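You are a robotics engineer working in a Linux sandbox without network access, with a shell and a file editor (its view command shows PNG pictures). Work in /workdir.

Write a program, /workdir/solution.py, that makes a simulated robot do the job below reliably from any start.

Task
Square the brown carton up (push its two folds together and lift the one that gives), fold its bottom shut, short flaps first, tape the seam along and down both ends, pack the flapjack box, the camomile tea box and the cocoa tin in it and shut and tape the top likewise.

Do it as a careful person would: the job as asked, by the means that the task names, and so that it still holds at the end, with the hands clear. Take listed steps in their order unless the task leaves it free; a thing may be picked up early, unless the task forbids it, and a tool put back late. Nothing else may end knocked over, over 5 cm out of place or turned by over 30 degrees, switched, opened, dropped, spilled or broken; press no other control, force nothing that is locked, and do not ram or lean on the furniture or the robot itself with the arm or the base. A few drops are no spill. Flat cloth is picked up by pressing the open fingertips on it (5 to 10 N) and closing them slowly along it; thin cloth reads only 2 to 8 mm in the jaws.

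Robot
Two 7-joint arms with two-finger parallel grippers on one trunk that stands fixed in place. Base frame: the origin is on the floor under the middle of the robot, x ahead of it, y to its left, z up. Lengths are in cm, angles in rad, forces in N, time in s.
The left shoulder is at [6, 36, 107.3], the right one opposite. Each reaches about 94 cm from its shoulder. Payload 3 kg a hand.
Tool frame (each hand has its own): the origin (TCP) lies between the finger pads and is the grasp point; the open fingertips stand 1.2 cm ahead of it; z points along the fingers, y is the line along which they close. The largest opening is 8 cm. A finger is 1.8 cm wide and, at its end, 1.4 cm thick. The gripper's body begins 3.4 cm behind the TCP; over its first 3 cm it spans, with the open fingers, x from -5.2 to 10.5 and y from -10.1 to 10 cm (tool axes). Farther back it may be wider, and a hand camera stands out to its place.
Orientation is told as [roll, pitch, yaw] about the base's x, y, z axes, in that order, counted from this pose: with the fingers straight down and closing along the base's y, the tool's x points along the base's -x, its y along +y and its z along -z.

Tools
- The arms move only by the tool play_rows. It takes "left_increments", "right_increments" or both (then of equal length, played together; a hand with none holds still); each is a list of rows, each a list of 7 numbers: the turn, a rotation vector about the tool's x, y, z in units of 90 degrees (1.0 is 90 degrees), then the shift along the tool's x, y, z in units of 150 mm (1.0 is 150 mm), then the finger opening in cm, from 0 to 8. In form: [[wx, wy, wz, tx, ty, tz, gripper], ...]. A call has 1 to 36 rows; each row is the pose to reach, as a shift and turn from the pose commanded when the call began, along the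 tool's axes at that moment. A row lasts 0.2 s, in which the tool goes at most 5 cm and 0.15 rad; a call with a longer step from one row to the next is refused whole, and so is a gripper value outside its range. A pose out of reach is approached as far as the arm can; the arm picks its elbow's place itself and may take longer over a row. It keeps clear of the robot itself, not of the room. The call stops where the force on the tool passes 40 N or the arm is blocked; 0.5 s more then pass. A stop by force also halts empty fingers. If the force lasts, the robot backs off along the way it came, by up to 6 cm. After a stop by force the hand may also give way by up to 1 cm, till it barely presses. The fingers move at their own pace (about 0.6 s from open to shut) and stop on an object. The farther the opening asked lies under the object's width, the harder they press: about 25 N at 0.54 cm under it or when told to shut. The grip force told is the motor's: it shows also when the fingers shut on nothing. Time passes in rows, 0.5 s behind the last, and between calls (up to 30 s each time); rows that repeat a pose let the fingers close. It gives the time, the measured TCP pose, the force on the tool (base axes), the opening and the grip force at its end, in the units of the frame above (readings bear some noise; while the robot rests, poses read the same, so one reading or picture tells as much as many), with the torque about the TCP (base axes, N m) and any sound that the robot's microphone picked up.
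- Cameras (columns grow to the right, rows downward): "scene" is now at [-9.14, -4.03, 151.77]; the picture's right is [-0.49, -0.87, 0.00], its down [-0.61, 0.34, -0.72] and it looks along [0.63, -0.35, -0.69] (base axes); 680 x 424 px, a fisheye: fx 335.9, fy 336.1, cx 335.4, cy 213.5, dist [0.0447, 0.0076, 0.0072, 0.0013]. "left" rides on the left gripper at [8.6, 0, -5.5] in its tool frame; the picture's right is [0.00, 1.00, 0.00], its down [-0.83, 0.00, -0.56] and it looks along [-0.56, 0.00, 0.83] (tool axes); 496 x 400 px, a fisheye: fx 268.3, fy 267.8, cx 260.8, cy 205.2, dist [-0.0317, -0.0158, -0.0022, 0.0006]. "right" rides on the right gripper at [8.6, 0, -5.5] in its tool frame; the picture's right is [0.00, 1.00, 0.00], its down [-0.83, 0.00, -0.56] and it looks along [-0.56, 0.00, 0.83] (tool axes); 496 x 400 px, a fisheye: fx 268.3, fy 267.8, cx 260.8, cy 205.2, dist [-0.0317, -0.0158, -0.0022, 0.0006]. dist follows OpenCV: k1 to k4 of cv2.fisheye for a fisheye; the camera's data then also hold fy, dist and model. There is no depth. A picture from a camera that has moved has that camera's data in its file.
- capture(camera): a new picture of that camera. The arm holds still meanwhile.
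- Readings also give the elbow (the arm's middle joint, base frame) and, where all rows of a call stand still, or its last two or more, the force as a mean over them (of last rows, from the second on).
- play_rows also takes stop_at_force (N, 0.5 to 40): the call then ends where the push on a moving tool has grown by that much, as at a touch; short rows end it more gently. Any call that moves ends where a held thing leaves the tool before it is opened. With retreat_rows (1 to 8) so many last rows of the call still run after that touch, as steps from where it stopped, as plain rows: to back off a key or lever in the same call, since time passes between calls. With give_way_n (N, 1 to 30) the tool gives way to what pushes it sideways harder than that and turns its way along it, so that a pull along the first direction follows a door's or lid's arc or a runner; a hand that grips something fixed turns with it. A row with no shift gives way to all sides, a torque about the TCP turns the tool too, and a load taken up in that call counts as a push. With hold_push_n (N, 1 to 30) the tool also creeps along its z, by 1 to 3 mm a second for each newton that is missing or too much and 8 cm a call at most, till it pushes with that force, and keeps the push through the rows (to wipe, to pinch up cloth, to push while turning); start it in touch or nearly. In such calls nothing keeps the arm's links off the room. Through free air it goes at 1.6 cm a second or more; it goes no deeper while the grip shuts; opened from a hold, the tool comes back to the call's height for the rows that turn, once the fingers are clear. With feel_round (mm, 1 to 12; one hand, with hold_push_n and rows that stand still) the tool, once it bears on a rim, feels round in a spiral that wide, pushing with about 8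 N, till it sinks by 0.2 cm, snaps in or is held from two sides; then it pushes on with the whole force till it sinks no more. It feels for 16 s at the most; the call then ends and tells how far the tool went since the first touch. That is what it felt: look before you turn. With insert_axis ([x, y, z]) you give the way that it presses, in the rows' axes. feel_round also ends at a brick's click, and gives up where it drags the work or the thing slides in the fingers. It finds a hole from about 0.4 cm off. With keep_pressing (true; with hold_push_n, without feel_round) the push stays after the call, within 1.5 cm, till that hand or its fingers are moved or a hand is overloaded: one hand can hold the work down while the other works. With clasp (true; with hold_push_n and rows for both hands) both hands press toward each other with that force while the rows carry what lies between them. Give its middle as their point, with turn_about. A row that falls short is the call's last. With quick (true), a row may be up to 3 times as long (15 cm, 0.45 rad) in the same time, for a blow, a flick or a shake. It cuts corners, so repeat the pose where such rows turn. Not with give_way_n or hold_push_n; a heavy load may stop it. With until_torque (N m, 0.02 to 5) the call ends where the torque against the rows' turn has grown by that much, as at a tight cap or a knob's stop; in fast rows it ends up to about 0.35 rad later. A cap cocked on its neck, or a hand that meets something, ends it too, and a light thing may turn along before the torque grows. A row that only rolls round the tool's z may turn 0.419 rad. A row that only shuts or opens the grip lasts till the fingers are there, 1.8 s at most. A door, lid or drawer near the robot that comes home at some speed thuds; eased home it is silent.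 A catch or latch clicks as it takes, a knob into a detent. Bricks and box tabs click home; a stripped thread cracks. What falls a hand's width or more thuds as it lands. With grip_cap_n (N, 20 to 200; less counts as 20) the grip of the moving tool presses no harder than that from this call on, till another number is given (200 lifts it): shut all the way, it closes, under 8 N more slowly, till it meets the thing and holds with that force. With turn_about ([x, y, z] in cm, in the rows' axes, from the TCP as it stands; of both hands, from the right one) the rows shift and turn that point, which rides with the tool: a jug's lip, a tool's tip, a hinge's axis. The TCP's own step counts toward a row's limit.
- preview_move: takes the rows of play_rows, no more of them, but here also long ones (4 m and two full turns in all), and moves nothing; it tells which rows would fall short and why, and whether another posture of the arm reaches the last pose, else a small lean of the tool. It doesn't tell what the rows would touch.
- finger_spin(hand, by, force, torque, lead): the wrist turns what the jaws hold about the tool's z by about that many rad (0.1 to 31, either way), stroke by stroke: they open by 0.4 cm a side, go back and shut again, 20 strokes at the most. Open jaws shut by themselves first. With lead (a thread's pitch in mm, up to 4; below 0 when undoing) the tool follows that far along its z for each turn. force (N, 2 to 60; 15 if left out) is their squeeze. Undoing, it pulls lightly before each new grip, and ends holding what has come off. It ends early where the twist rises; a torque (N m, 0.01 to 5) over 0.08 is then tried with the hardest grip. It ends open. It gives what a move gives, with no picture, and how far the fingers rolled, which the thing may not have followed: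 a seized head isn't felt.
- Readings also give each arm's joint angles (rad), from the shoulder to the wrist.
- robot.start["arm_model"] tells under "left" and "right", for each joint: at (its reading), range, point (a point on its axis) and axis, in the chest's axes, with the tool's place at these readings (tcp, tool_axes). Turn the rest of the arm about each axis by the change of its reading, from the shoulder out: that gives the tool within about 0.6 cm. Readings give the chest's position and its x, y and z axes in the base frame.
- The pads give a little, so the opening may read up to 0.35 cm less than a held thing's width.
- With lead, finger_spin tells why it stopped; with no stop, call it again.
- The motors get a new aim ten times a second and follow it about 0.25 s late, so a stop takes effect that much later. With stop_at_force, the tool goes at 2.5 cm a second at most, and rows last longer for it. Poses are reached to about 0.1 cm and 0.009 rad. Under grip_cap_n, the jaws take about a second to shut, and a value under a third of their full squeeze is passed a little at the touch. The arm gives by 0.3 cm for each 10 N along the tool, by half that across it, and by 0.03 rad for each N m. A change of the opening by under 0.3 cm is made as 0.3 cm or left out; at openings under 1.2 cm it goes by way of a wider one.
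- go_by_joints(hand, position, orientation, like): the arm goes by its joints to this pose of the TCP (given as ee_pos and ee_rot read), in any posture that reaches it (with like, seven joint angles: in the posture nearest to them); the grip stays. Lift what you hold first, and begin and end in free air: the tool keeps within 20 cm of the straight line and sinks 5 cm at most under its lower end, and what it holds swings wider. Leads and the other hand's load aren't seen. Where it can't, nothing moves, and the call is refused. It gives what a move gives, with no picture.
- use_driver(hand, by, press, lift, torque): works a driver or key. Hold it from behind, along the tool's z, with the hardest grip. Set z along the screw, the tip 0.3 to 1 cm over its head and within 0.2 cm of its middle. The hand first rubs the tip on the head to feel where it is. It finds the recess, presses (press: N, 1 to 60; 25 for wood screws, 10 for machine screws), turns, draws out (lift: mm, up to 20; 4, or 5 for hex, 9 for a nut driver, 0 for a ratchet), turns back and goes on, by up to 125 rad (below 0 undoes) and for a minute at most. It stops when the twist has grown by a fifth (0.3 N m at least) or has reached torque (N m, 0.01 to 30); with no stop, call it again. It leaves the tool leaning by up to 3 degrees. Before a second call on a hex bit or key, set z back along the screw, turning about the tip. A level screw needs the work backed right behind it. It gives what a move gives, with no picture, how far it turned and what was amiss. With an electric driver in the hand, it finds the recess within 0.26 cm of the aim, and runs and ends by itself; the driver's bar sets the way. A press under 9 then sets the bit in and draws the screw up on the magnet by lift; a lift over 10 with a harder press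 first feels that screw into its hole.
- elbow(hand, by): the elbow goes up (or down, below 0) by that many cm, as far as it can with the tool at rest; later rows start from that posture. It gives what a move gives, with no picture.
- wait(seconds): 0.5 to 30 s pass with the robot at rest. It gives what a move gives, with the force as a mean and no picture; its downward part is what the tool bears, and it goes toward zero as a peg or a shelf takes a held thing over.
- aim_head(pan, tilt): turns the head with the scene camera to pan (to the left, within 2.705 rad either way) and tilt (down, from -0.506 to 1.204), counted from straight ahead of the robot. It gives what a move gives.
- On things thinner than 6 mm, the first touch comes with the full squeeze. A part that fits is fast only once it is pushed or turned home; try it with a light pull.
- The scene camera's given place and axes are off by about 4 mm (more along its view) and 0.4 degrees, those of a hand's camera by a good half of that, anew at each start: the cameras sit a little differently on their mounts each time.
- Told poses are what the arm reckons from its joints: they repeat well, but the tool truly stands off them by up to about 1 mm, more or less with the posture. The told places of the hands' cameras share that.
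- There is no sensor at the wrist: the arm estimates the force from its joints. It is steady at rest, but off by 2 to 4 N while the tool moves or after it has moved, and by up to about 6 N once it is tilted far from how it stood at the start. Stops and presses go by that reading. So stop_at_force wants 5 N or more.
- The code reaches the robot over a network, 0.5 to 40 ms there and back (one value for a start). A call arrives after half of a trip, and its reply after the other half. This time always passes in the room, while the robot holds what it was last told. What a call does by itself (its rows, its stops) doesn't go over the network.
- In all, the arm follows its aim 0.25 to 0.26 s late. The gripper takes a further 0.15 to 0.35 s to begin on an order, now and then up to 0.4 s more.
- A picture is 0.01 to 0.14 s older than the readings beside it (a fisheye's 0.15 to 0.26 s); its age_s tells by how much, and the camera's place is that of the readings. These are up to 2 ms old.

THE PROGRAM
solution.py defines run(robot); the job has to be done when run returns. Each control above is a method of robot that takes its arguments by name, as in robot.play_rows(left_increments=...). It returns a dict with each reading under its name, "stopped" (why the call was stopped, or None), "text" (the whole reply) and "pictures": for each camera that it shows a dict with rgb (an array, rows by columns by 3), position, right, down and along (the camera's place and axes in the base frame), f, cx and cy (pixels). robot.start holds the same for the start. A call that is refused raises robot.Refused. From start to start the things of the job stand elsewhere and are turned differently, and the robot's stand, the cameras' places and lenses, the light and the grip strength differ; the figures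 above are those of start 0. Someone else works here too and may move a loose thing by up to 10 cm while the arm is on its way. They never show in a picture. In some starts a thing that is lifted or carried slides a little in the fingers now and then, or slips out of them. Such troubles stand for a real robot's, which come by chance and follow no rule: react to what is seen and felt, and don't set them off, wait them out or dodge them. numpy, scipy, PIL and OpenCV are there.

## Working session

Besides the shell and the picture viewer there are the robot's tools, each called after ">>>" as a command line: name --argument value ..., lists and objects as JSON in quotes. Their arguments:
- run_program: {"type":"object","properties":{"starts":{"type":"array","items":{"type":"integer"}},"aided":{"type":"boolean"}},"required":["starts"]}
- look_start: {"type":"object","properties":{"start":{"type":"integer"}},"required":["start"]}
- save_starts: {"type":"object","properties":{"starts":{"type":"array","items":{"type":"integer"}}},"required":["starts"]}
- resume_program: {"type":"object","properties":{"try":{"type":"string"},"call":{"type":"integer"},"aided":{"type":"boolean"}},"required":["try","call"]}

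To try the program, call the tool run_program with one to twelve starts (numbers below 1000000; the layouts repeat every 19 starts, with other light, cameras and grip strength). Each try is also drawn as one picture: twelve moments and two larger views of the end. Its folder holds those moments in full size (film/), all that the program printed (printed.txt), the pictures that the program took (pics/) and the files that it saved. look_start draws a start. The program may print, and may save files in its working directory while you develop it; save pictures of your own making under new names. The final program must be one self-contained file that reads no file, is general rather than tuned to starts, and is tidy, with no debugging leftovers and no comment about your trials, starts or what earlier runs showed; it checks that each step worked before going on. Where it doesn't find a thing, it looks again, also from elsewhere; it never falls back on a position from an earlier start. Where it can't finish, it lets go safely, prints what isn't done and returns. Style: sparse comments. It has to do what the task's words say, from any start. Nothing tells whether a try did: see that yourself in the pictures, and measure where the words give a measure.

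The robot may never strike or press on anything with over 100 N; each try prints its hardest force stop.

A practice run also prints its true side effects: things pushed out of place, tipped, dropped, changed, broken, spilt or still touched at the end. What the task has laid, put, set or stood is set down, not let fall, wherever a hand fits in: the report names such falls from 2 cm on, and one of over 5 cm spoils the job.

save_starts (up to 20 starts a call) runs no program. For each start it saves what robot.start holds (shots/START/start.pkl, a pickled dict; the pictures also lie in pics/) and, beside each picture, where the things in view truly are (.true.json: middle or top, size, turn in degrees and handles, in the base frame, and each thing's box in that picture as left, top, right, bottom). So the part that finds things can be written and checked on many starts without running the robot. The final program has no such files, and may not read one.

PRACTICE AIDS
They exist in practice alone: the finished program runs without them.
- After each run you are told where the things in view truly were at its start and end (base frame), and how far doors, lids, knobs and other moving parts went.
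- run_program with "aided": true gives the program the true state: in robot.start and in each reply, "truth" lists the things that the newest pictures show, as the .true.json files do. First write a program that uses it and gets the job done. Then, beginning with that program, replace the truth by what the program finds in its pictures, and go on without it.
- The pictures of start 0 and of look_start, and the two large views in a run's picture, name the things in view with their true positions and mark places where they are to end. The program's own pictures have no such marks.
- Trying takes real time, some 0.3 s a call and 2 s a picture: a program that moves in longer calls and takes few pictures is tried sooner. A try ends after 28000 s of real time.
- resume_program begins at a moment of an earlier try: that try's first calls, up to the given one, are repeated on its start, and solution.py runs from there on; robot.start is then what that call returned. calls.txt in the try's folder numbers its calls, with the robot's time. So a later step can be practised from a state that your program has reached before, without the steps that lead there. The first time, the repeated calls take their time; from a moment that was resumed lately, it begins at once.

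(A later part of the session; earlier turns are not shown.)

View /tmp/a.png

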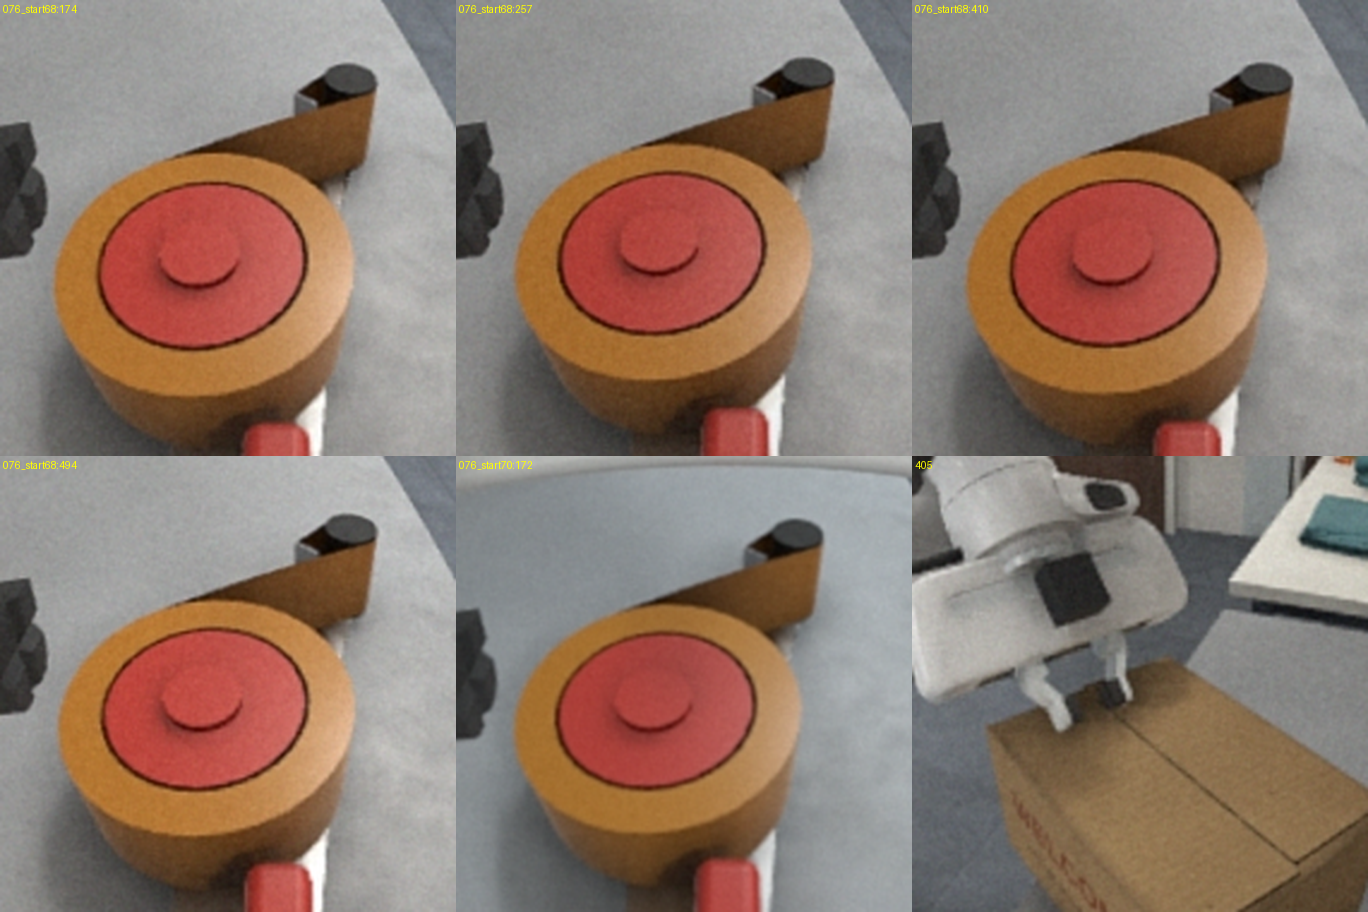

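```bash
cd /workdir && ls && wc -l src/*.py && cat src/a_base.py
```

```text
dev
mk.py
pics
runs
shots
solution.py
src
start0
  266 src/a_base.py
  105 src/b_things.py
  391 src/c_see.py
    9 src/c_truth.py
  910 src/d_job.py
   12 src/e_run.py
  163 src/z_dev.py
 1856 total
"""Square up a flat carton, seal its bottom, pack three things and seal its top."""
from contextlib import suppress
from dataclasses import dataclass, field, replace

import cv2
import numpy as np
from scipy.spatial.transform import Rotation

# Lengths are in cm and angles in degrees.
X, Y, Z = np.eye(3)
HANDS = ('left', 'right')
OTHER = {'left': 'right', 'right': 'left'}
TABLE = 74.0
STRAIGHT_DOWN = np.diag([-1.0, 1.0, -1.0])
SHOULDER = {'left': np.array([6, 36, 107.3]), 'right': np.array([6, -36, 107.3])}
MIDDLE_YAW = {'left': -55, 'right': 45}


class Trouble(Exception):
    """A step did not go as planned."""


def require(condition, complaint):
    if not condition:
        raise Trouble(complaint)


def V(*values):
    return np.array(values, float)


def unit(v):
    return v / np.linalg.norm(v)


def cs(angle):
    return np.cos(np.radians(angle)), np.sin(np.radians(angle))


def toward(angle):
    return V(*cs(angle), 0)


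def heading(v):
    return np.degrees(np.arctan2(v[1], v[0]))


def wrap(angle, middle=0, period=360):
    return (angle - middle + period / 2) % period + middle - period / 2


def at_height(p, z):
    return V(p[0], p[1], z)


def apart(p, q):
    return np.hypot(p[0] - q[0], p[1] - q[1])


def rot(axis, angle):
    return Rotation.from_rotvec(unit(axis) * np.radians(angle)).as_matrix()


def turn_between(Ra, Rb):
    return Rotation.from_matrix(Ra.T @ Rb).as_rotvec()


def blend(Ra, Rb, share):
    return Ra @ Rotation.from_rotvec(turn_between(Ra, Rb) * share).as_matrix()


def frame(z, x):
    z = unit(z)
    x = unit(x - z * (x @ z))
    return np.column_stack([x, np.cross(z, x), z])


def down(yaw, pitch=0):
    """Fingers down; yaw 0 has the camera toward the robot, and pitch raises the camera."""
    return rot(Z, yaw) @ STRAIGHT_DOWN @ rot(Y, pitch)


def leaning(side, tilt, camera_below=True):
    """Fingers down, with the wrist leaning toward a side."""
    return down(heading(side) + 180, -tilt) if camera_below else down(heading(side), tilt)


def yaw_of(R):
    q = Rotation.from_matrix(R @ STRAIGHT_DOWN).as_quat()
    return 2 * np.degrees(np.arctan2(q[2], q[3]))


@dataclass
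class Pose:
    p: np.ndarray
    R: np.ndarray
    gap: float = None

    def __add__(self, shift):
        return Pose(self.p + shift, self.R, self.gap)

    def __sub__(self, shift):
        return self + -shift

    def at(self, z):
        return Pose(at_height(self.p, z), self.R, self.gap)

    def opened(self, gap):
        return Pose(self.p, self.R, gap)


def tip_at(point, R, edge=0.0, gap=0.0):
    """The pose that puts the fingertips, or their edge at tool x = edge, on a point."""
    return Pose(point - R @ V(edge, 0, 1.2), R, gap)


def wrist_at(hand, pose):
    behind = pose.p - 21 * pose.R[:, 2]
    return behind + frame(pose.R[:, 2], SHOULDER[hand] - behind)[:, 0] * 8.8


def spare_reach(hand, pose):
    return 71 - np.linalg.norm(wrist_at(hand, pose) - SHOULDER[hand])


def within_reach(hand, pose):
    return pose + unit(at_height(SHOULDER[hand] - pose.p, 0)) * max(0, 4 - spare_reach(hand, pose))


class Arms:
    """Turns poses in the base frame into rows, and keeps track of what each hand was told."""

    def __init__(self, robot):
        self.robot, self.reply, self.settled = robot, robot.start, None
        self.aim = {h: self.measured(h).opened(8.0) for h in HANDS}
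        self.held = dict.fromkeys(HANDS, 0.0)

    def measured(self, hand):
        R = Rotation.from_euler('xyz', self.reply[hand + '_ee_rot']).as_matrix()
        return Pose(V(*self.reply[hand + '_ee_pos']), R @ STRAIGHT_DOWN)

    def force(self, hand):
        return V(*self.reply[hand + '_contact_force'])

    def width(self, hand):
        return self.reply[hand + '_width']

    def joints(self, hand):
        return V(*self.reply[hand + '_joint angles'])

    def heard(self, sound):
        return any(sound in line for line in self.reply['text'].split('\n') if 'heard' in line)

    def sync(self, *hands):
        for h in hands:
            self.aim[h] = self.measured(h).opened(self.aim[h].gap)

    def row(self, hand, pose):
        aim = self.aim[hand]
        turn = turn_between(aim.R, pose.R) / (np.pi / 2)
        return [float(v) for v in (*turn, *(aim.R.T @ (pose.p - aim.p) / 15), pose.gap)]

    def path(self, hand, ways, step, turn):
        last, poses = self.aim[hand], []
        for way in ways:
            gap = last.gap if way.gap is None else way.gap
            count = int(np.ceil(max(0.1, np.linalg.norm(way.p - last.p) / step,
                                    np.linalg.norm(turn_between(last.R, way.R)) / turn)))
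            poses += [Pose(last.p + (way.p - last.p) * k / count, blend(last.R, way.R, k / count), gap)
                      for k in range(1, count + 1)]
            last = poses[-1]
        return poses

    def play(self, ways, step=4.0, turn=0.14, **options):
        paths = {h: self.path(h, w, step, turn) for h, w in ways.items()}
        count = max(map(len, paths.values()), default=0)
        paths = {h: p + p[-1:] * (count - len(p)) for h, p in paths.items()}
        for first in range(0, count, 36):
            part = {h: p[first:first + 36] for h, p in paths.items()}
            self.reply = self.robot.play_rows(
                **{h + '_increments': [self.row(h, pose) for pose in p] for h, p in part.items()}, **options)
            self.aim.update({h: p[-1] for h, p in part.items()})
            stopped = self.reply['stopped']
            if stopped:
                self.sync(*HANDS)
            self.check_holds()
            if stopped:
                require('as much as was asked' in stopped, stopped)
                return True
            for h in part:
                if h + ' hand out of reach' in self.reply['text']:
                    self.sync(h)
                    goal, got = part[h][-1], self.aim[h]
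                    require(np.linalg.norm(goal.p - got.p) < 1.5 and
                            np.linalg.norm(turn_between(goal.R, got.R)) < 0.15, f'the {h} hand fell short')
        return False

    def check_holds(self):
        for h in HANDS:
            lost = f'({h} hand): the held thing left' in (self.reply['stopped'] or '')
            if self.held[h] and (lost or self.width(h) < self.held[h] * 0.4):
                self.held[h] = 0.0
                self.sync(h)
                raise Trouble(f'a thing slipped out of the {h} hand')

    def move(self, hand, *ways, **options):
        return self.play({hand: ways}, **options)

    def both(self, left, right, **options):
        return self.play({'left': left, 'right': right}, **options)

    def touch(self, hand, pose, force=5, step=0.2):
        """Goes on till it feels something. A stop relaxes the other hand too, so that one presses again."""
        other = self.aim[OTHER[hand]]
        touched = self.move(hand, pose, step=step, stop_at_force=force)
        if np.linalg.norm(other.p - self.aim[OTHER[hand]].p) > 0.2:
            self.move(OTHER[hand], other)
        return touched

    def approach(self, hand, pose):
        """The last stretch toward a loose thing, which may not be where it was."""
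        require(not self.touch(hand, pose, 8, 0.3), f'something is in the way of the {hand} hand')

    def unwound(self, hand, ways):
        """Adds poses so that the wrist turns the way round that its joint allows."""
        last, poses = self.aim[hand], []
        for way in ways:
            a, b = (wrap(yaw_of(R), MIDDLE_YAW[hand]) for R in (last.R, way.R))
            for share in (1 / 3, 2 / 3) if abs(a - b) > 90 else ():
                tilt = blend(rot(Z, -a) @ last.R, rot(Z, -b) @ way.R, share)
                pose = Pose(last.p + (way.p - last.p) * share, rot(Z, a + (b - a) * share) @ tilt, way.gap)
                poses.append(within_reach(hand, pose))
            poses.append(way)
            last = way
        return poses

    def travel(self, step=4.0, **ways):
        """Goes through free air."""
        self.play({h: self.unwound(h, w) for h, w in ways.items()}, step=step)
        self.sync(*ways)

    def repose(self, hand, pose, joints):
        """Goes by the joints to a pose, in the posture nearest to the given one."""
        R = pose.R @ STRAIGHT_DOWN
        yaw = np.arctan2(R[1, 0], R[0, 0])
        R = rot(Z, -np.degrees(yaw)) @ R
        angles = np.arctan2(-R[1, 2], R[1, 1]), np.arctan2(-R[2, 0], R[0, 0]), yaw
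        self.reply = self.robot.go_by_joints(hand=hand, position=pose.p.tolist(),
                                             orientation=[float(a) for a in angles], like=list(joints))
        self.sync(hand)

    def grip(self, hand, width, slack, force=200):
        self.move(hand, self.aim[hand].opened(0.0), grip_cap_n=force)
        require(abs(self.width(hand) - width) < slack, f'the {hand} hand missed its hold')
        self.held[hand] = self.width(hand)

    def release(self, hand, gap=8.0):
        self.held[hand] = 0.0
        self.move(hand, self.aim[hand].opened(min(gap, 8.0)))

    def picture(self, camera):
        if self.reply is not self.settled:
            self.reply = self.settled = self.robot.wait(seconds=0.5)
        return self.robot.capture(camera=camera)['pictures'][camera]
```

```bash
cd /workdir && sed -n 1,420p src/d_job.py
```

```text
LOOK_SIDE = {'left': 110, 'right': -70}
LOOK_JOINTS = {'left': (0.2, -0.2, 0.1, 2.3, 0.5, 0.8, -1.2), 'right': (-0.1, 0.35, 0.25, 1.6, 0.35, 1.3, -1.9)}
GUN_JOINTS = (-0.25, 0.7, 0, 1.6, 0, 0.9, 0)
REST_JOINTS = (0, 0, 0, 2, 0, 1.1, 0)
EDGE_JOINTS = (0, 0.55, 0.3, 1.6, 0.6, 1.3, -2.1)
FLIP_JOINTS = (-0.45, 0.7, 0.55, 2.35, 2.1, 1.2, -3.1)
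SURVEY = {'left': Pose(V(58, 12, 113), down(0), 8.0), 'right': Pose(V(58, -42, 113), down(0), 8.0)}
LOOKOUTS = [('left', SURVEY['left']), ('right', SURVEY['right']),
            ('left', Pose(V(72, 22, 110), down(-80), 8.0)), ('right', Pose(V(72, -24, 110), down(80), 8.0)),
            ('left', Pose(V(56, 36, 110), down(0), 8.0))]
ASIDE = {'left': Pose(V(56, 26, 106), down(-30), 8.0), 'right': Pose(V(56, -42, 108), down(0), 8.0)}
SEAM_YAW = -28
GUN_READY = Gun(V(66, -44, TABLE), -100)
GUN_HEIGHT, GUN_PITCH, ROLLER = 2.9, 14, V(-18.2, -3.6, 0)
FAR_END = {BOTTOM_UP: ((-5, -70), (-3.5, -74), (-2, -78), (-0.1, -82)),
           UPRIGHT: ((-4.5, -65), (-3.6, -68), (-2.4, -72), (-1, -77), (-0.1, -80))}
# The short wall's angle; the push; the left tool's tilt, height and shift; the right tool's tilt, radius and shift.
SQUARING = V((6, 1.1, 9, 0.38, 0, 15, 15, 0), (13, 1.0, 9, 0.38, 0, 15, 15, 0), (20, 0.9, 9, 0.38, 0, 15, 15, 0),
             (30, 0.7, 15, 0.55, 0, 15, 15, 0), (45, 0.5, 28, 0.95, 0.2, 15, 14.8, 0.2),
             (60, 0.3, 40, 1.3, 0.3, 15, 14.6, 0.3), (75, 0.2, 47, 1.5, 0, 20, 14.4, 0.35),
             (85, 0.1, 56, 2.4, 0, 20, 14.2, 0.35), (92, 0.1, 61, 2.9, -0.3, 20, 14.1, 0.35))
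# The hand's pitch, its offset along the thing, and its offset from the seam.
PACKING = {TIN: (22, 0.0, 1.3), TEA: (17, 1.3, 1.3), FLAPJACK: (10, 0.0, 0.0)}
PACKING_DEPTH = 0.3


def hand_points(pose):
    half = pose.gap / 2
    points = [(0.9, half, 1.2), (-0.9, half, 1.2), (0.9, half + 1.4, 1.2), (-0.9, half + 1.4, 1.2),
              (0, half + 2.6, -2.4), (1.8, 10.1, -3.4), (-1.8, 10.1, -3.4), (1.8, 5, -3.4), (-1.8, 5, -3.4),
              (-5.2, 1.7, -4.2), (10.3, 1.3, -5), (7.7, 1.3, -4.5), (4, 4, -12), (-4, 4, -12)]
    points = np.array(points)
    return pose.p + np.vstack([points, points * V(1, -1, 1)]) @ pose.R.T


def clearance(hand, pose, blocks):
    points, wrist = hand_points(pose), wrist_at(hand, pose)
    gaps = [min(b.distance(points).min(), b.distance(wrist) - 7) for b in blocks]
    return min(gaps + [points[:, 2].min() - TABLE + 0.5])


def can_take(hand, pose):
    middle = MIDDLE_YAW[hand]
    return spare_reach(hand, pose) > 1 and abs(wrap(yaw_of(pose.R), middle) - middle) < 140


def edge_press(angle):
    """How far to press on a flap's edge so that it follows the fingertip."""
    return np.interp(angle, (0, 8, 20, 40, 55, 82), (0.4, 0.5, 0.5, 0.35, 0.25, 0.1))


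def gun_pose(roller, across, lean):
    """The hand's pose for a place of the gun's roller; at lean 0 the gun hangs straight down."""
    R = rot(across, -lean) @ frame(across, Z)
    return Pose(roller - R @ ROLLER, R @ rot(Y, GUN_PITCH))


def gun_raised(gun, angle):
    """The hand's pose with the gun's tail raised and its nose still on the table."""
    co, si = cs(angle)
    return Pose(gun.point(0, 0, 19.4 * si + GUN_HEIGHT * co + (0.3 if angle else 0)),
                down(gun.yaw, angle + GUN_PITCH))


class Job:
    def __init__(self, robot):
        self.robot, self.arms, self.eyes = robot, Arms(robot), Eyes()
        self.items, self.inside, self.lookouts = {}, {}, list(LOOKOUTS)
        self.front = self.left_edge = self.carton = self.gun = self.gun_home = self.work = None

    # Looking

    def go(self, high=104, **poses):
        """Rises, goes across and comes down."""
        ways = {}
        for hand, pose in poses.items():
            now = self.arms.aim[hand]
            ways[hand] = [now.at(max(now.p[2], high)), pose.at(max(pose.p[2], high)), pose]
        self.arms.travel(**ways)

    def look_pose(self, hand, around):
        side = toward(LOOK_SIDE[hand])
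        return Pose(at_height(around + side * 20, 108.6), leaning(side, 25), 8.0)

    def stand_back(self, hands=HANDS):
        poses = {h: self.look_pose(h, self.work) for h in hands}
        self.go(**poses)
        for h in hands:
            if np.abs(self.arms.joints(h) - LOOK_JOINTS[h]).max() > 0.6:
                self.arms.repose(h, poses[h], LOOK_JOINTS[h])

    def view(self, camera):
        return View(self.arms.picture(camera), self.arms)

    def search(self, what, recognise, hands=HANDS):
        for hand, pose in self.lookouts:
            if hand in hands:
                self.go(**{hand: pose})
                found = recognise(self.view(hand))
                if found:
                    return found
        raise Trouble(f'the {what} is not to be seen')

    def see_carton(self, *stances, hands=HANDS):
        self.stand_back(hands)
        self.views = [self.view(h) for h in hands]
        self.carton = self.eyes.carton(self.views, self.carton, stances) or self.search(
            'carton', lambda view: self.eyes.carton([*self.views, view], self.carton, stances, 2), hands)
        return self.carton

    def survey(self):
        self.robot.aim_head(pan=-0.15, tilt=0.72)
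        self.go(**SURVEY)
        views = [self.view(h) for h in HANDS]
        self.front, self.left_edge = self.eyes.table_edges(views)
        self.work = V(max(self.front + 9.5, 62), -3, TABLE)
        self.carton = self.eyes.flat_carton(views) or self.search('carton', lambda v: self.eyes.flat_carton([v]))
        self.gun = self.eyes.gun(views[1]) or self.search('tape gun', self.eyes.gun)
        for name in SIZES:
            self.items[name] = self.eyes.item(views[0], name) or self.find_item(name)

    # The things to pack

    def find_item(self, name):
        self.items[name] = self.search(name, lambda view: self.eyes.item(view, name))
        return self.items[name]

    def see_item(self, name):
        self.items[name] = self.eyes.item(self.view('left'), name) or self.find_item(name)
        return self.items[name]

    def obstacles(self, name):
        others = [item for other, item in self.items.items() if other != name]
        return others + (self.carton.blocks() if self.carton.stance != LYING else [])

    def plan_hold(self, item, grips, depth):
        """The best hold on an item among (pitch, offset toward the camera), or None."""
        gap = min(8.0, item.size[1] + 2.6)
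        holds = []
        for yaw in range(-180, 180, 30) if item.round else (item.yaw, item.yaw + 180):
            for pitch, offset in grips:
                if abs(offset) > item.size[0] / 2 - 2:
                    continue
                spot = item.place - toward(yaw) * offset + Z * (item.size[2] - depth)
                pose = Pose(spot, down(yaw, pitch), gap)
                room = clearance('left', pose, self.obstacles(item.name))
                cost = abs(pitch) / 15 + abs(offset) / 2 + abs(wrap(yaw + 70)) / 150 - min(room, 2)
                cost += np.linalg.norm(turn_between(pose.R, self.arms.aim['left'].R)) / 6
                if room > 0.4 and can_take('left', pose):
                    holds.append((-cost, pose))
        return best(holds)[1] if holds else None

    def take(self, name, grips, depth, high):
        """Grips an item after a last look from just above it; gives None if no hold suits."""
        for _ in range(5):
            before = self.items[name]
            plan = self.plan_hold(before, grips, depth)
            if not plan:
                return None
            self.go(high, left=plan + Z * 9)
            item = self.see_item(name)
            plan = self.plan_hold(item, grips, depth)
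            if plan and apart(item.place, before.place) < 2.5 and abs(wrap(item.yaw - before.yaw, 0, 180)) < 20:
                now = self.arms.aim['left']
                above = apart(plan.p, now.p) < 5 and np.linalg.norm(turn_between(plan.R, now.R)) < 0.6
                self.go(TABLE if above else high, left=plan + Z * 5)
                self.arms.approach('left', plan)
                self.arms.grip('left', item.size[1], 0.9, force=20)
                return plan
            self.lookouts.append(self.lookouts.pop(0))
        raise Trouble(f'the {name} does not stay put')

    def rake(self, name, high):
        """Draws an item that no hold reaches toward the arm, with the fingertips on its top."""
        for again in (True, False):
            item = self.items[name]
            way = unit(at_height(SHOULDER['left'] - item.place, 0))
            if self.carton.stance != LYING and apart(item.place, self.carton.place) < 25:
                way = unit(item.place - self.carton.place)
            ends = [item.place + toward(item.yaw) * k * (item.size[0] / 2 - 2.5) for k in (0, 0.5, -0.5, 1, -1)]
            poses = [tip_at(p + Z * item.size[2], leaning(way, 38), 0.9, 1.0) for p in ends]
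            pose = next((p for p in poses if spare_reach('left', p) > 0), None)
            pose = pose or max(poses, key=lambda p: spare_reach('left', p))
            if again:
                self.go(high, left=pose + Z * 8 + way * 3)
                self.see_item(name)
        self.go(pose.p[2] + 6, left=pose + Z * 1.2)
        self.arms.move('left', pose - Z * 0.25, step=0.3)
        self.arms.move('left', pose - Z * 0.25 + way * 9, step=1.2)
        self.items[name] = replace(self.items[name], place=self.items[name].place + way * 8)
        self.arms.travel(left=[pose + way * 9 + Z * 10])
        self.see_item(name)

    def slots(self):
        return [V(max(self.front + 7, 56) + 9.5 * k, min(self.left_edge - 8.5, 33), TABLE) for k in range(3)]

    def park(self, name, high):
        grips = [(pitch, offset) for pitch in (0, -12, -25, 20) for offset in (0, 3, -3)]
        for _ in range(3):
            hold = self.take(name, grips, 1.5, high)
            if hold:
                break
            self.rake(name, high)
        require(hold, f'the {name} is out of reach')
        self.set_aside(name, hold)

    def set_down(self, goal, gap):
        """Lowers what the left hand holds till it rests, and lets go."""
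        rests = self.arms.touch('left', goal, 14, 0.3) or self.arms.touch('left', goal - Z * 1.2, 6)
        require(rests, 'nothing bears the load')
        self.arms.release('left', gap)

    def set_aside(self, name, hold):
        item, others = self.items[name], self.obstacles(name)
        spread = np.linspace(-7, 7, 8)[:, None] * Y
        slot = min(self.slots(), key=lambda s: apart(s, item.place) + 100 * sum(
            b.distance(s + spread).min() < 5 for b in others))
        turn = rot(Z, -90 - yaw_of(hold.R))
        goal = Pose(slot + turn @ (hold.p - item.place) + Z * 0.1, turn @ hold.R)
        route = np.linspace(item.place, slot, 12)
        lift = Z * max([2] + [b.size[2] + 1.5 for b in others if b.distance(route).min() < 8])
        shut = hold.opened(0.0)
        self.arms.play({'left': self.arms.unwound('left', [shut + lift, goal + lift, goal + Z])}, step=3)
        self.set_down(goal, hold.gap)
        self.items[name] = replace(item, place=slot, yaw=90)
        self.arms.travel(left=[goal + Z * 9])

    def clear_table(self):
        """Sets the three things down in a row at the left, out of the carton's way."""
        self.go(right=ASIDE['right'])
        for _ in range(9):
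            waiting = [item for item in self.items.values() if min(apart(item.place, s) for s in self.slots()) > 2]
            if not waiting:
                return
            item = min(waiting, key=lambda i: -i.place[1] + 50 * (not self.plan_hold(i, [(0, 0), (-25, 0)], 1.5)))
            try:
                self.park(item.name, 88)
            except Trouble as trouble:
                self.recover(trouble)
                self.find_item(item.name)
        raise Trouble('the table is not clear')

    # Squaring the carton up

    def see_flat(self):
        middle = self.carton.place + self.carton.along * 7.5
        self.go(90, left=ASIDE['left'], right=Pose(at_height(middle - X * 6, 106), down(0), 8.0))
        self.carton = (self.eyes.flat_carton([self.view('right')]) or
                       self.search('carton', lambda view: self.eyes.flat_carton([view])))
        return self.carton

    def slide_flat(self):
        """Slides the flat carton to where both hands reach its folds."""
        gun_side = max(self.gun.point(7.6, 2.5)[1] + 5.4, self.gun.point(-11)[1], self.gun.point(19)[1])
        goal = Carton(LYING, V(66, np.clip(gun_side + 33, -10, -5), TABLE), -94)

        def pressing(flat, along, height, swing=90, pitch=0):
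            return tip_at(flat.place + flat.along * along + Z * height, down(flat.yaw + swing, pitch),
                          0.9 if pitch else 0, 3.0)

        for _ in range(6):
            flat = self.see_flat()
            if apart(flat.place, goal.place) < 2.5 and abs(flat.yaw - goal.yaw) < 3.5:
                return flat
            reach = next((k for k in (21, 18, 15) if (flat.place + flat.along * k)[0] > self.front + 3), 12)
            spots, end = {'left': (-6, 0.55, -36 - (flat.yaw + goal.yaw) / 2, -18), 'right': (reach, 0.9)}, goal
            if spare_reach('left', pressing(flat, *spots['left'])) < 2:
                middle = flat.place + flat.along * 7.5
                shift = V(min(0, 65 - middle[0]), goal.place[1] - 7.5 - middle[1], 0)
                ends = [replace(flat, place=flat.place + shift + V(-0.3, 1, 0) * k) for k in range(12)]
                end = next((e for e in ends if spare_reach('left', pressing(e, *spots['left'])) > 4), ends[-1])
                spots = {'right': (7.5, 0.9)}
            stages = [replace(flat, place=flat.place + (end.place - flat.place) * k,
                              yaw=flat.yaw + (end.yaw - flat.yaw) * k) for k in np.linspace(0, 1, 9)]
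            ways = {h: [pressing(stage, *spot) for stage in stages] for h, spot in spots.items()}
            self.go(90, **{h: w[0] + Z * 1.5 for h, w in ways.items()})
            self.arms.play({h: w[:1] for h, w in ways.items()}, step=0.4)
            self.arms.play(ways, step=1.5, turn=0.06)
            self.arms.play({h: [w[-1] + Z * 3] for h, w in ways.items()})
            self.carton = end
        raise Trouble('the flat carton does not slide into place')

    def push_folds(self, tube):
        """Pushes the two folds together and follows the one that rises."""
        A, c, a = self.arms, tube.place, tube.along
        left_fold, hinge = c - a * HALF_LENGTH, c + a * HALF_LENGTH + Z * BOARD

        def squeezing(angle, slack=0.0):
            push, tilt, height, shift, right_tilt, radius, right_shift = (
                np.interp(angle, SQUARING[:, 0], column) for column in SQUARING.T[1:])
            co, si = cs(angle)
            return (tip_at(left_fold + a * (push + shift - slack) + Z * height, leaning(-a, tilt, False), 0.9, 4.0),
                    tip_at(hinge + a * (radius * co + right_shift - push + slack) + Z * radius * si,
                           leaning(a, right_tilt, False), 0.9, 4.0))

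        first = tube.skew if tube.skew > 8 else 2
        left, right = squeezing(first, 2.2)
        self.go(94, left=left + Z * 2, right=right + Z * 2)
        A.both([left], [right], step=0.5)
        self.carton = replace(tube, skew=30)
        A.both(*zip(squeezing(first)), step=0.3)
        require(A.force('left') @ a - A.force('right') @ a < -8 or first > 8, 'the fingers missed the folds')
        for angle in SQUARING[SQUARING[:, 0] > first, 0]:
            A.both(*zip(squeezing(angle)), step=1.0, turn=0.06)
        A.move('left', A.aim['left'] - a * 3 + Z * 5)

    def fold_first_flap(self, tube):
        """Holds the open tube down and folds a short bottom flap in, which keeps it square."""
        A, c, a, b = self.arms, tube.place, tube.along, tube.across
        press = tip_at(c - a * 7 + Z * 15.35, down(heading(b)), gap=6.0)
        A.travel(left=[A.aim['left'].at(96) - a * 5, press + Z * 4 - a * 5, press + Z * 1.2])
        A.move('left', press - Z * 0.6, step=0.4)
        require(A.force('left')[2] > 7, 'the carton did not open')
        A.move('right', A.aim['right'] + Z * 3 + a * 3, step=1)

        def pushing(angle, radius, swing):
            co, si = cs(angle)
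            fingers = b * cs(swing)[1] - a * cs(swing)[0]
            stand_off = BOARD + 1.4 * abs(cs(angle - swing)[1])
            point = c + a * 10.65 - b * 5.2 + Z * 10 - (b * co + a * si) * radius + (a * co - b * si) * stand_off
            return tip_at(point, frame(fingers, Z))

        start = pushing(-15, 5.5, 0)
        A.travel(right=[A.aim['right'].at(96) + a * 10, start + Z * 10 + a * 4, start])
        stroke = [pushing(*w) for w in ((10, 5.5, 0), (30, 5.5, 5), (50, 5.5, 10), (70, 5, 18), (90, 4.5, 25))]
        A.move('right', *stroke, pushing(96, 4.2, 30), step=1.0)
        A.move('left', press + Z * 3, step=0.6)
        A.move('right', *stroke[::-1], start + a * 6, step=1.5)
        self.carton = replace(tube, skew=87)

    def stand_up(self, tube):
        """Pinches a corner of the upper bottom flap and tips the tube onto its top flaps."""
        A = self.arms
        lying = np.column_stack([tube.along, tube.across, Z])
        standing = np.column_stack([-Y, -Z, X])
        co, si = cs(tube.skew)
        middle = tube.place + tube.along * 7.5 * co + Z * (7.5 * si + 0.2)
        corner, fingers = V(8.5 + 7.5 * co, -11.5, 7.5 * si + BOARD), frame(V(-1, 1, 0), V(-1, -1, 0))
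        pinch = Pose(middle + lying @ corner, lying @ fingers, 4.0)
        self.go(left=ASIDE['left'].at(110))
        self.go(right=Pose(pinch.p + tube.along * 12 + Z * 8, down(-90, 45), 4.0))
        A.travel(right=[Pose(pinch.p + tube.along * 10 - tube.across * 3, frame(-tube.along, Z)),
                        pinch - pinch.R[:, 2] * 6])
        A.move('right', pinch, step=1)
        A.grip('right', BOARD, 0.2)
        goal, ways = V(66, -10, TABLE), []
        for share in np.linspace(0, 1, 10):
            R = blend(np.eye(3), standing @ lying.T, share) @ lying
            height = 13.05 * abs(R[2, 1]) + 7.7 * abs(R[2, 2]) + 1.0 + 1.5 * share
            ways.append(Pose(at_height(middle + (goal - middle) * share, TABLE + height) + R @ corner, R @ fingers))
        self.carton = Carton(BOTTOM_UP, goal, -90)
        A.move('right', *ways, step=2, turn=0.09)
        A.touch('right', ways[-1] - Z * 2.5, 12, 0.3)
        A.release('right', 4.0)
        A.travel(right=[A.aim['right'] - ways[-1].R[:, 2] * 7])

    def square_up(self):
        for _ in range(6):
            tube = self.slide_flat() if self.carton.skew < 8 else self.see_carton(LYING, BOTTOM_UP)
            if tube.stance == BOTTOM_UP:
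                return
            if tube.skew > 72:
                self.stand_up(tube)
            else:
                self.push_folds(tube)
                self.fold_first_flap(tube)
        raise Trouble('the carton does not stand')

    def bring_to_place(self, box):
        """Turns and slides the open carton by a long flap to where both arms can work on it."""
        A = self.arms
        for _ in range(4):
            turn = wrap(SEAM_YAW - box.yaw)
            if apart(box.place, self.work) < 1.8 and abs(turn) < 3.5:
                return box
            angle = box.flaps['right']
            pinch = Pose(box.flap_point('right', angle, FLAP - 1.2, BOARD / 2),
                         rot(box.along, -angle * (abs(angle) > 5)) @ down(box.yaw), 4.0)
            self.go(left=ASIDE['left'].at(110))
            self.go(106, right=pinch - pinch.R[:, 2] * 4)
            A.move('right', pinch, step=1.5)
            A.grip('right', BOARD, 0.2)
            ways = [Pose(box.place + (self.work - box.place) * k + rot(Z, turn * k) @ (pinch.p - box.place),
                         rot(Z, turn * k) @ pinch.R) for k in np.linspace(0, 1, 7)]
            self.carton = replace(box, place=self.work, yaw=SEAM_YAW)
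            A.move('right', *[w + Z * 0.3 for w in ways], ways[-1], step=2, turn=0.1)
            A.release('right', 4.0)
            A.travel(right=[ways[-1] + Z * 6])
            box = self.see_carton(box.stance)
        raise Trouble('the carton does not stay in its place')

    # Folding

    def fold_short_flap(self, box, side):
        """Starts the flap by its edge, then bends it well in, since it springs back."""
        hand = 'right' if side == 'far' else 'left'
        out, beside = box.outward(side), box.outward(hand)
        R = leaning(beside, -8)

        def by_edge(angle, press):
            return tip_at(box.flap_point(side, angle, FLAP, 0.25) + beside * 3.3 - Z * press, R, -0.9)

        def by_face(angle, press):
            corner = 1.4 * np.clip((90 - angle) / 5, -1, 1)
            spot = box.flap_point(side, angle, 4.5 + corner) + out * corner
            return tip_at(spot + beside * 3.3 - Z * press, R, -0.9)

        rest, high = box.flaps[side], box.rim + 13
        self.go(**{OTHER[hand]: ASIDE[OTHER[hand]].at(110)})
        if rest < 25:
            self.go(high, **{hand: by_edge(rest, -1.2)})
            self.arms.move(hand, *[by_edge(a, edge_press(a)) for a in np.linspace(rest, 92, 12)], step=0.6)
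            back = ((75, 0), (55, 0), (40, -0.3), (30, -1))
            self.arms.move(hand, *[by_edge(*w) for w in back], by_face(30, -0.5), step=1.5)
        else:
            self.go(high, **{hand: by_face(min(rest, 50) - 8, -1)})
        self.arms.move(hand, *[by_face(a, 0.15) for a in (45, 55, 70, 85, 95, 108, 122)], step=0.7)
        self.arms.move(hand, *[by_face(a, 0) for a in (105, 95, 85, 70, 55)], by_face(55, -9), step=1.5)

    def bend_out(self, box, angle):
```

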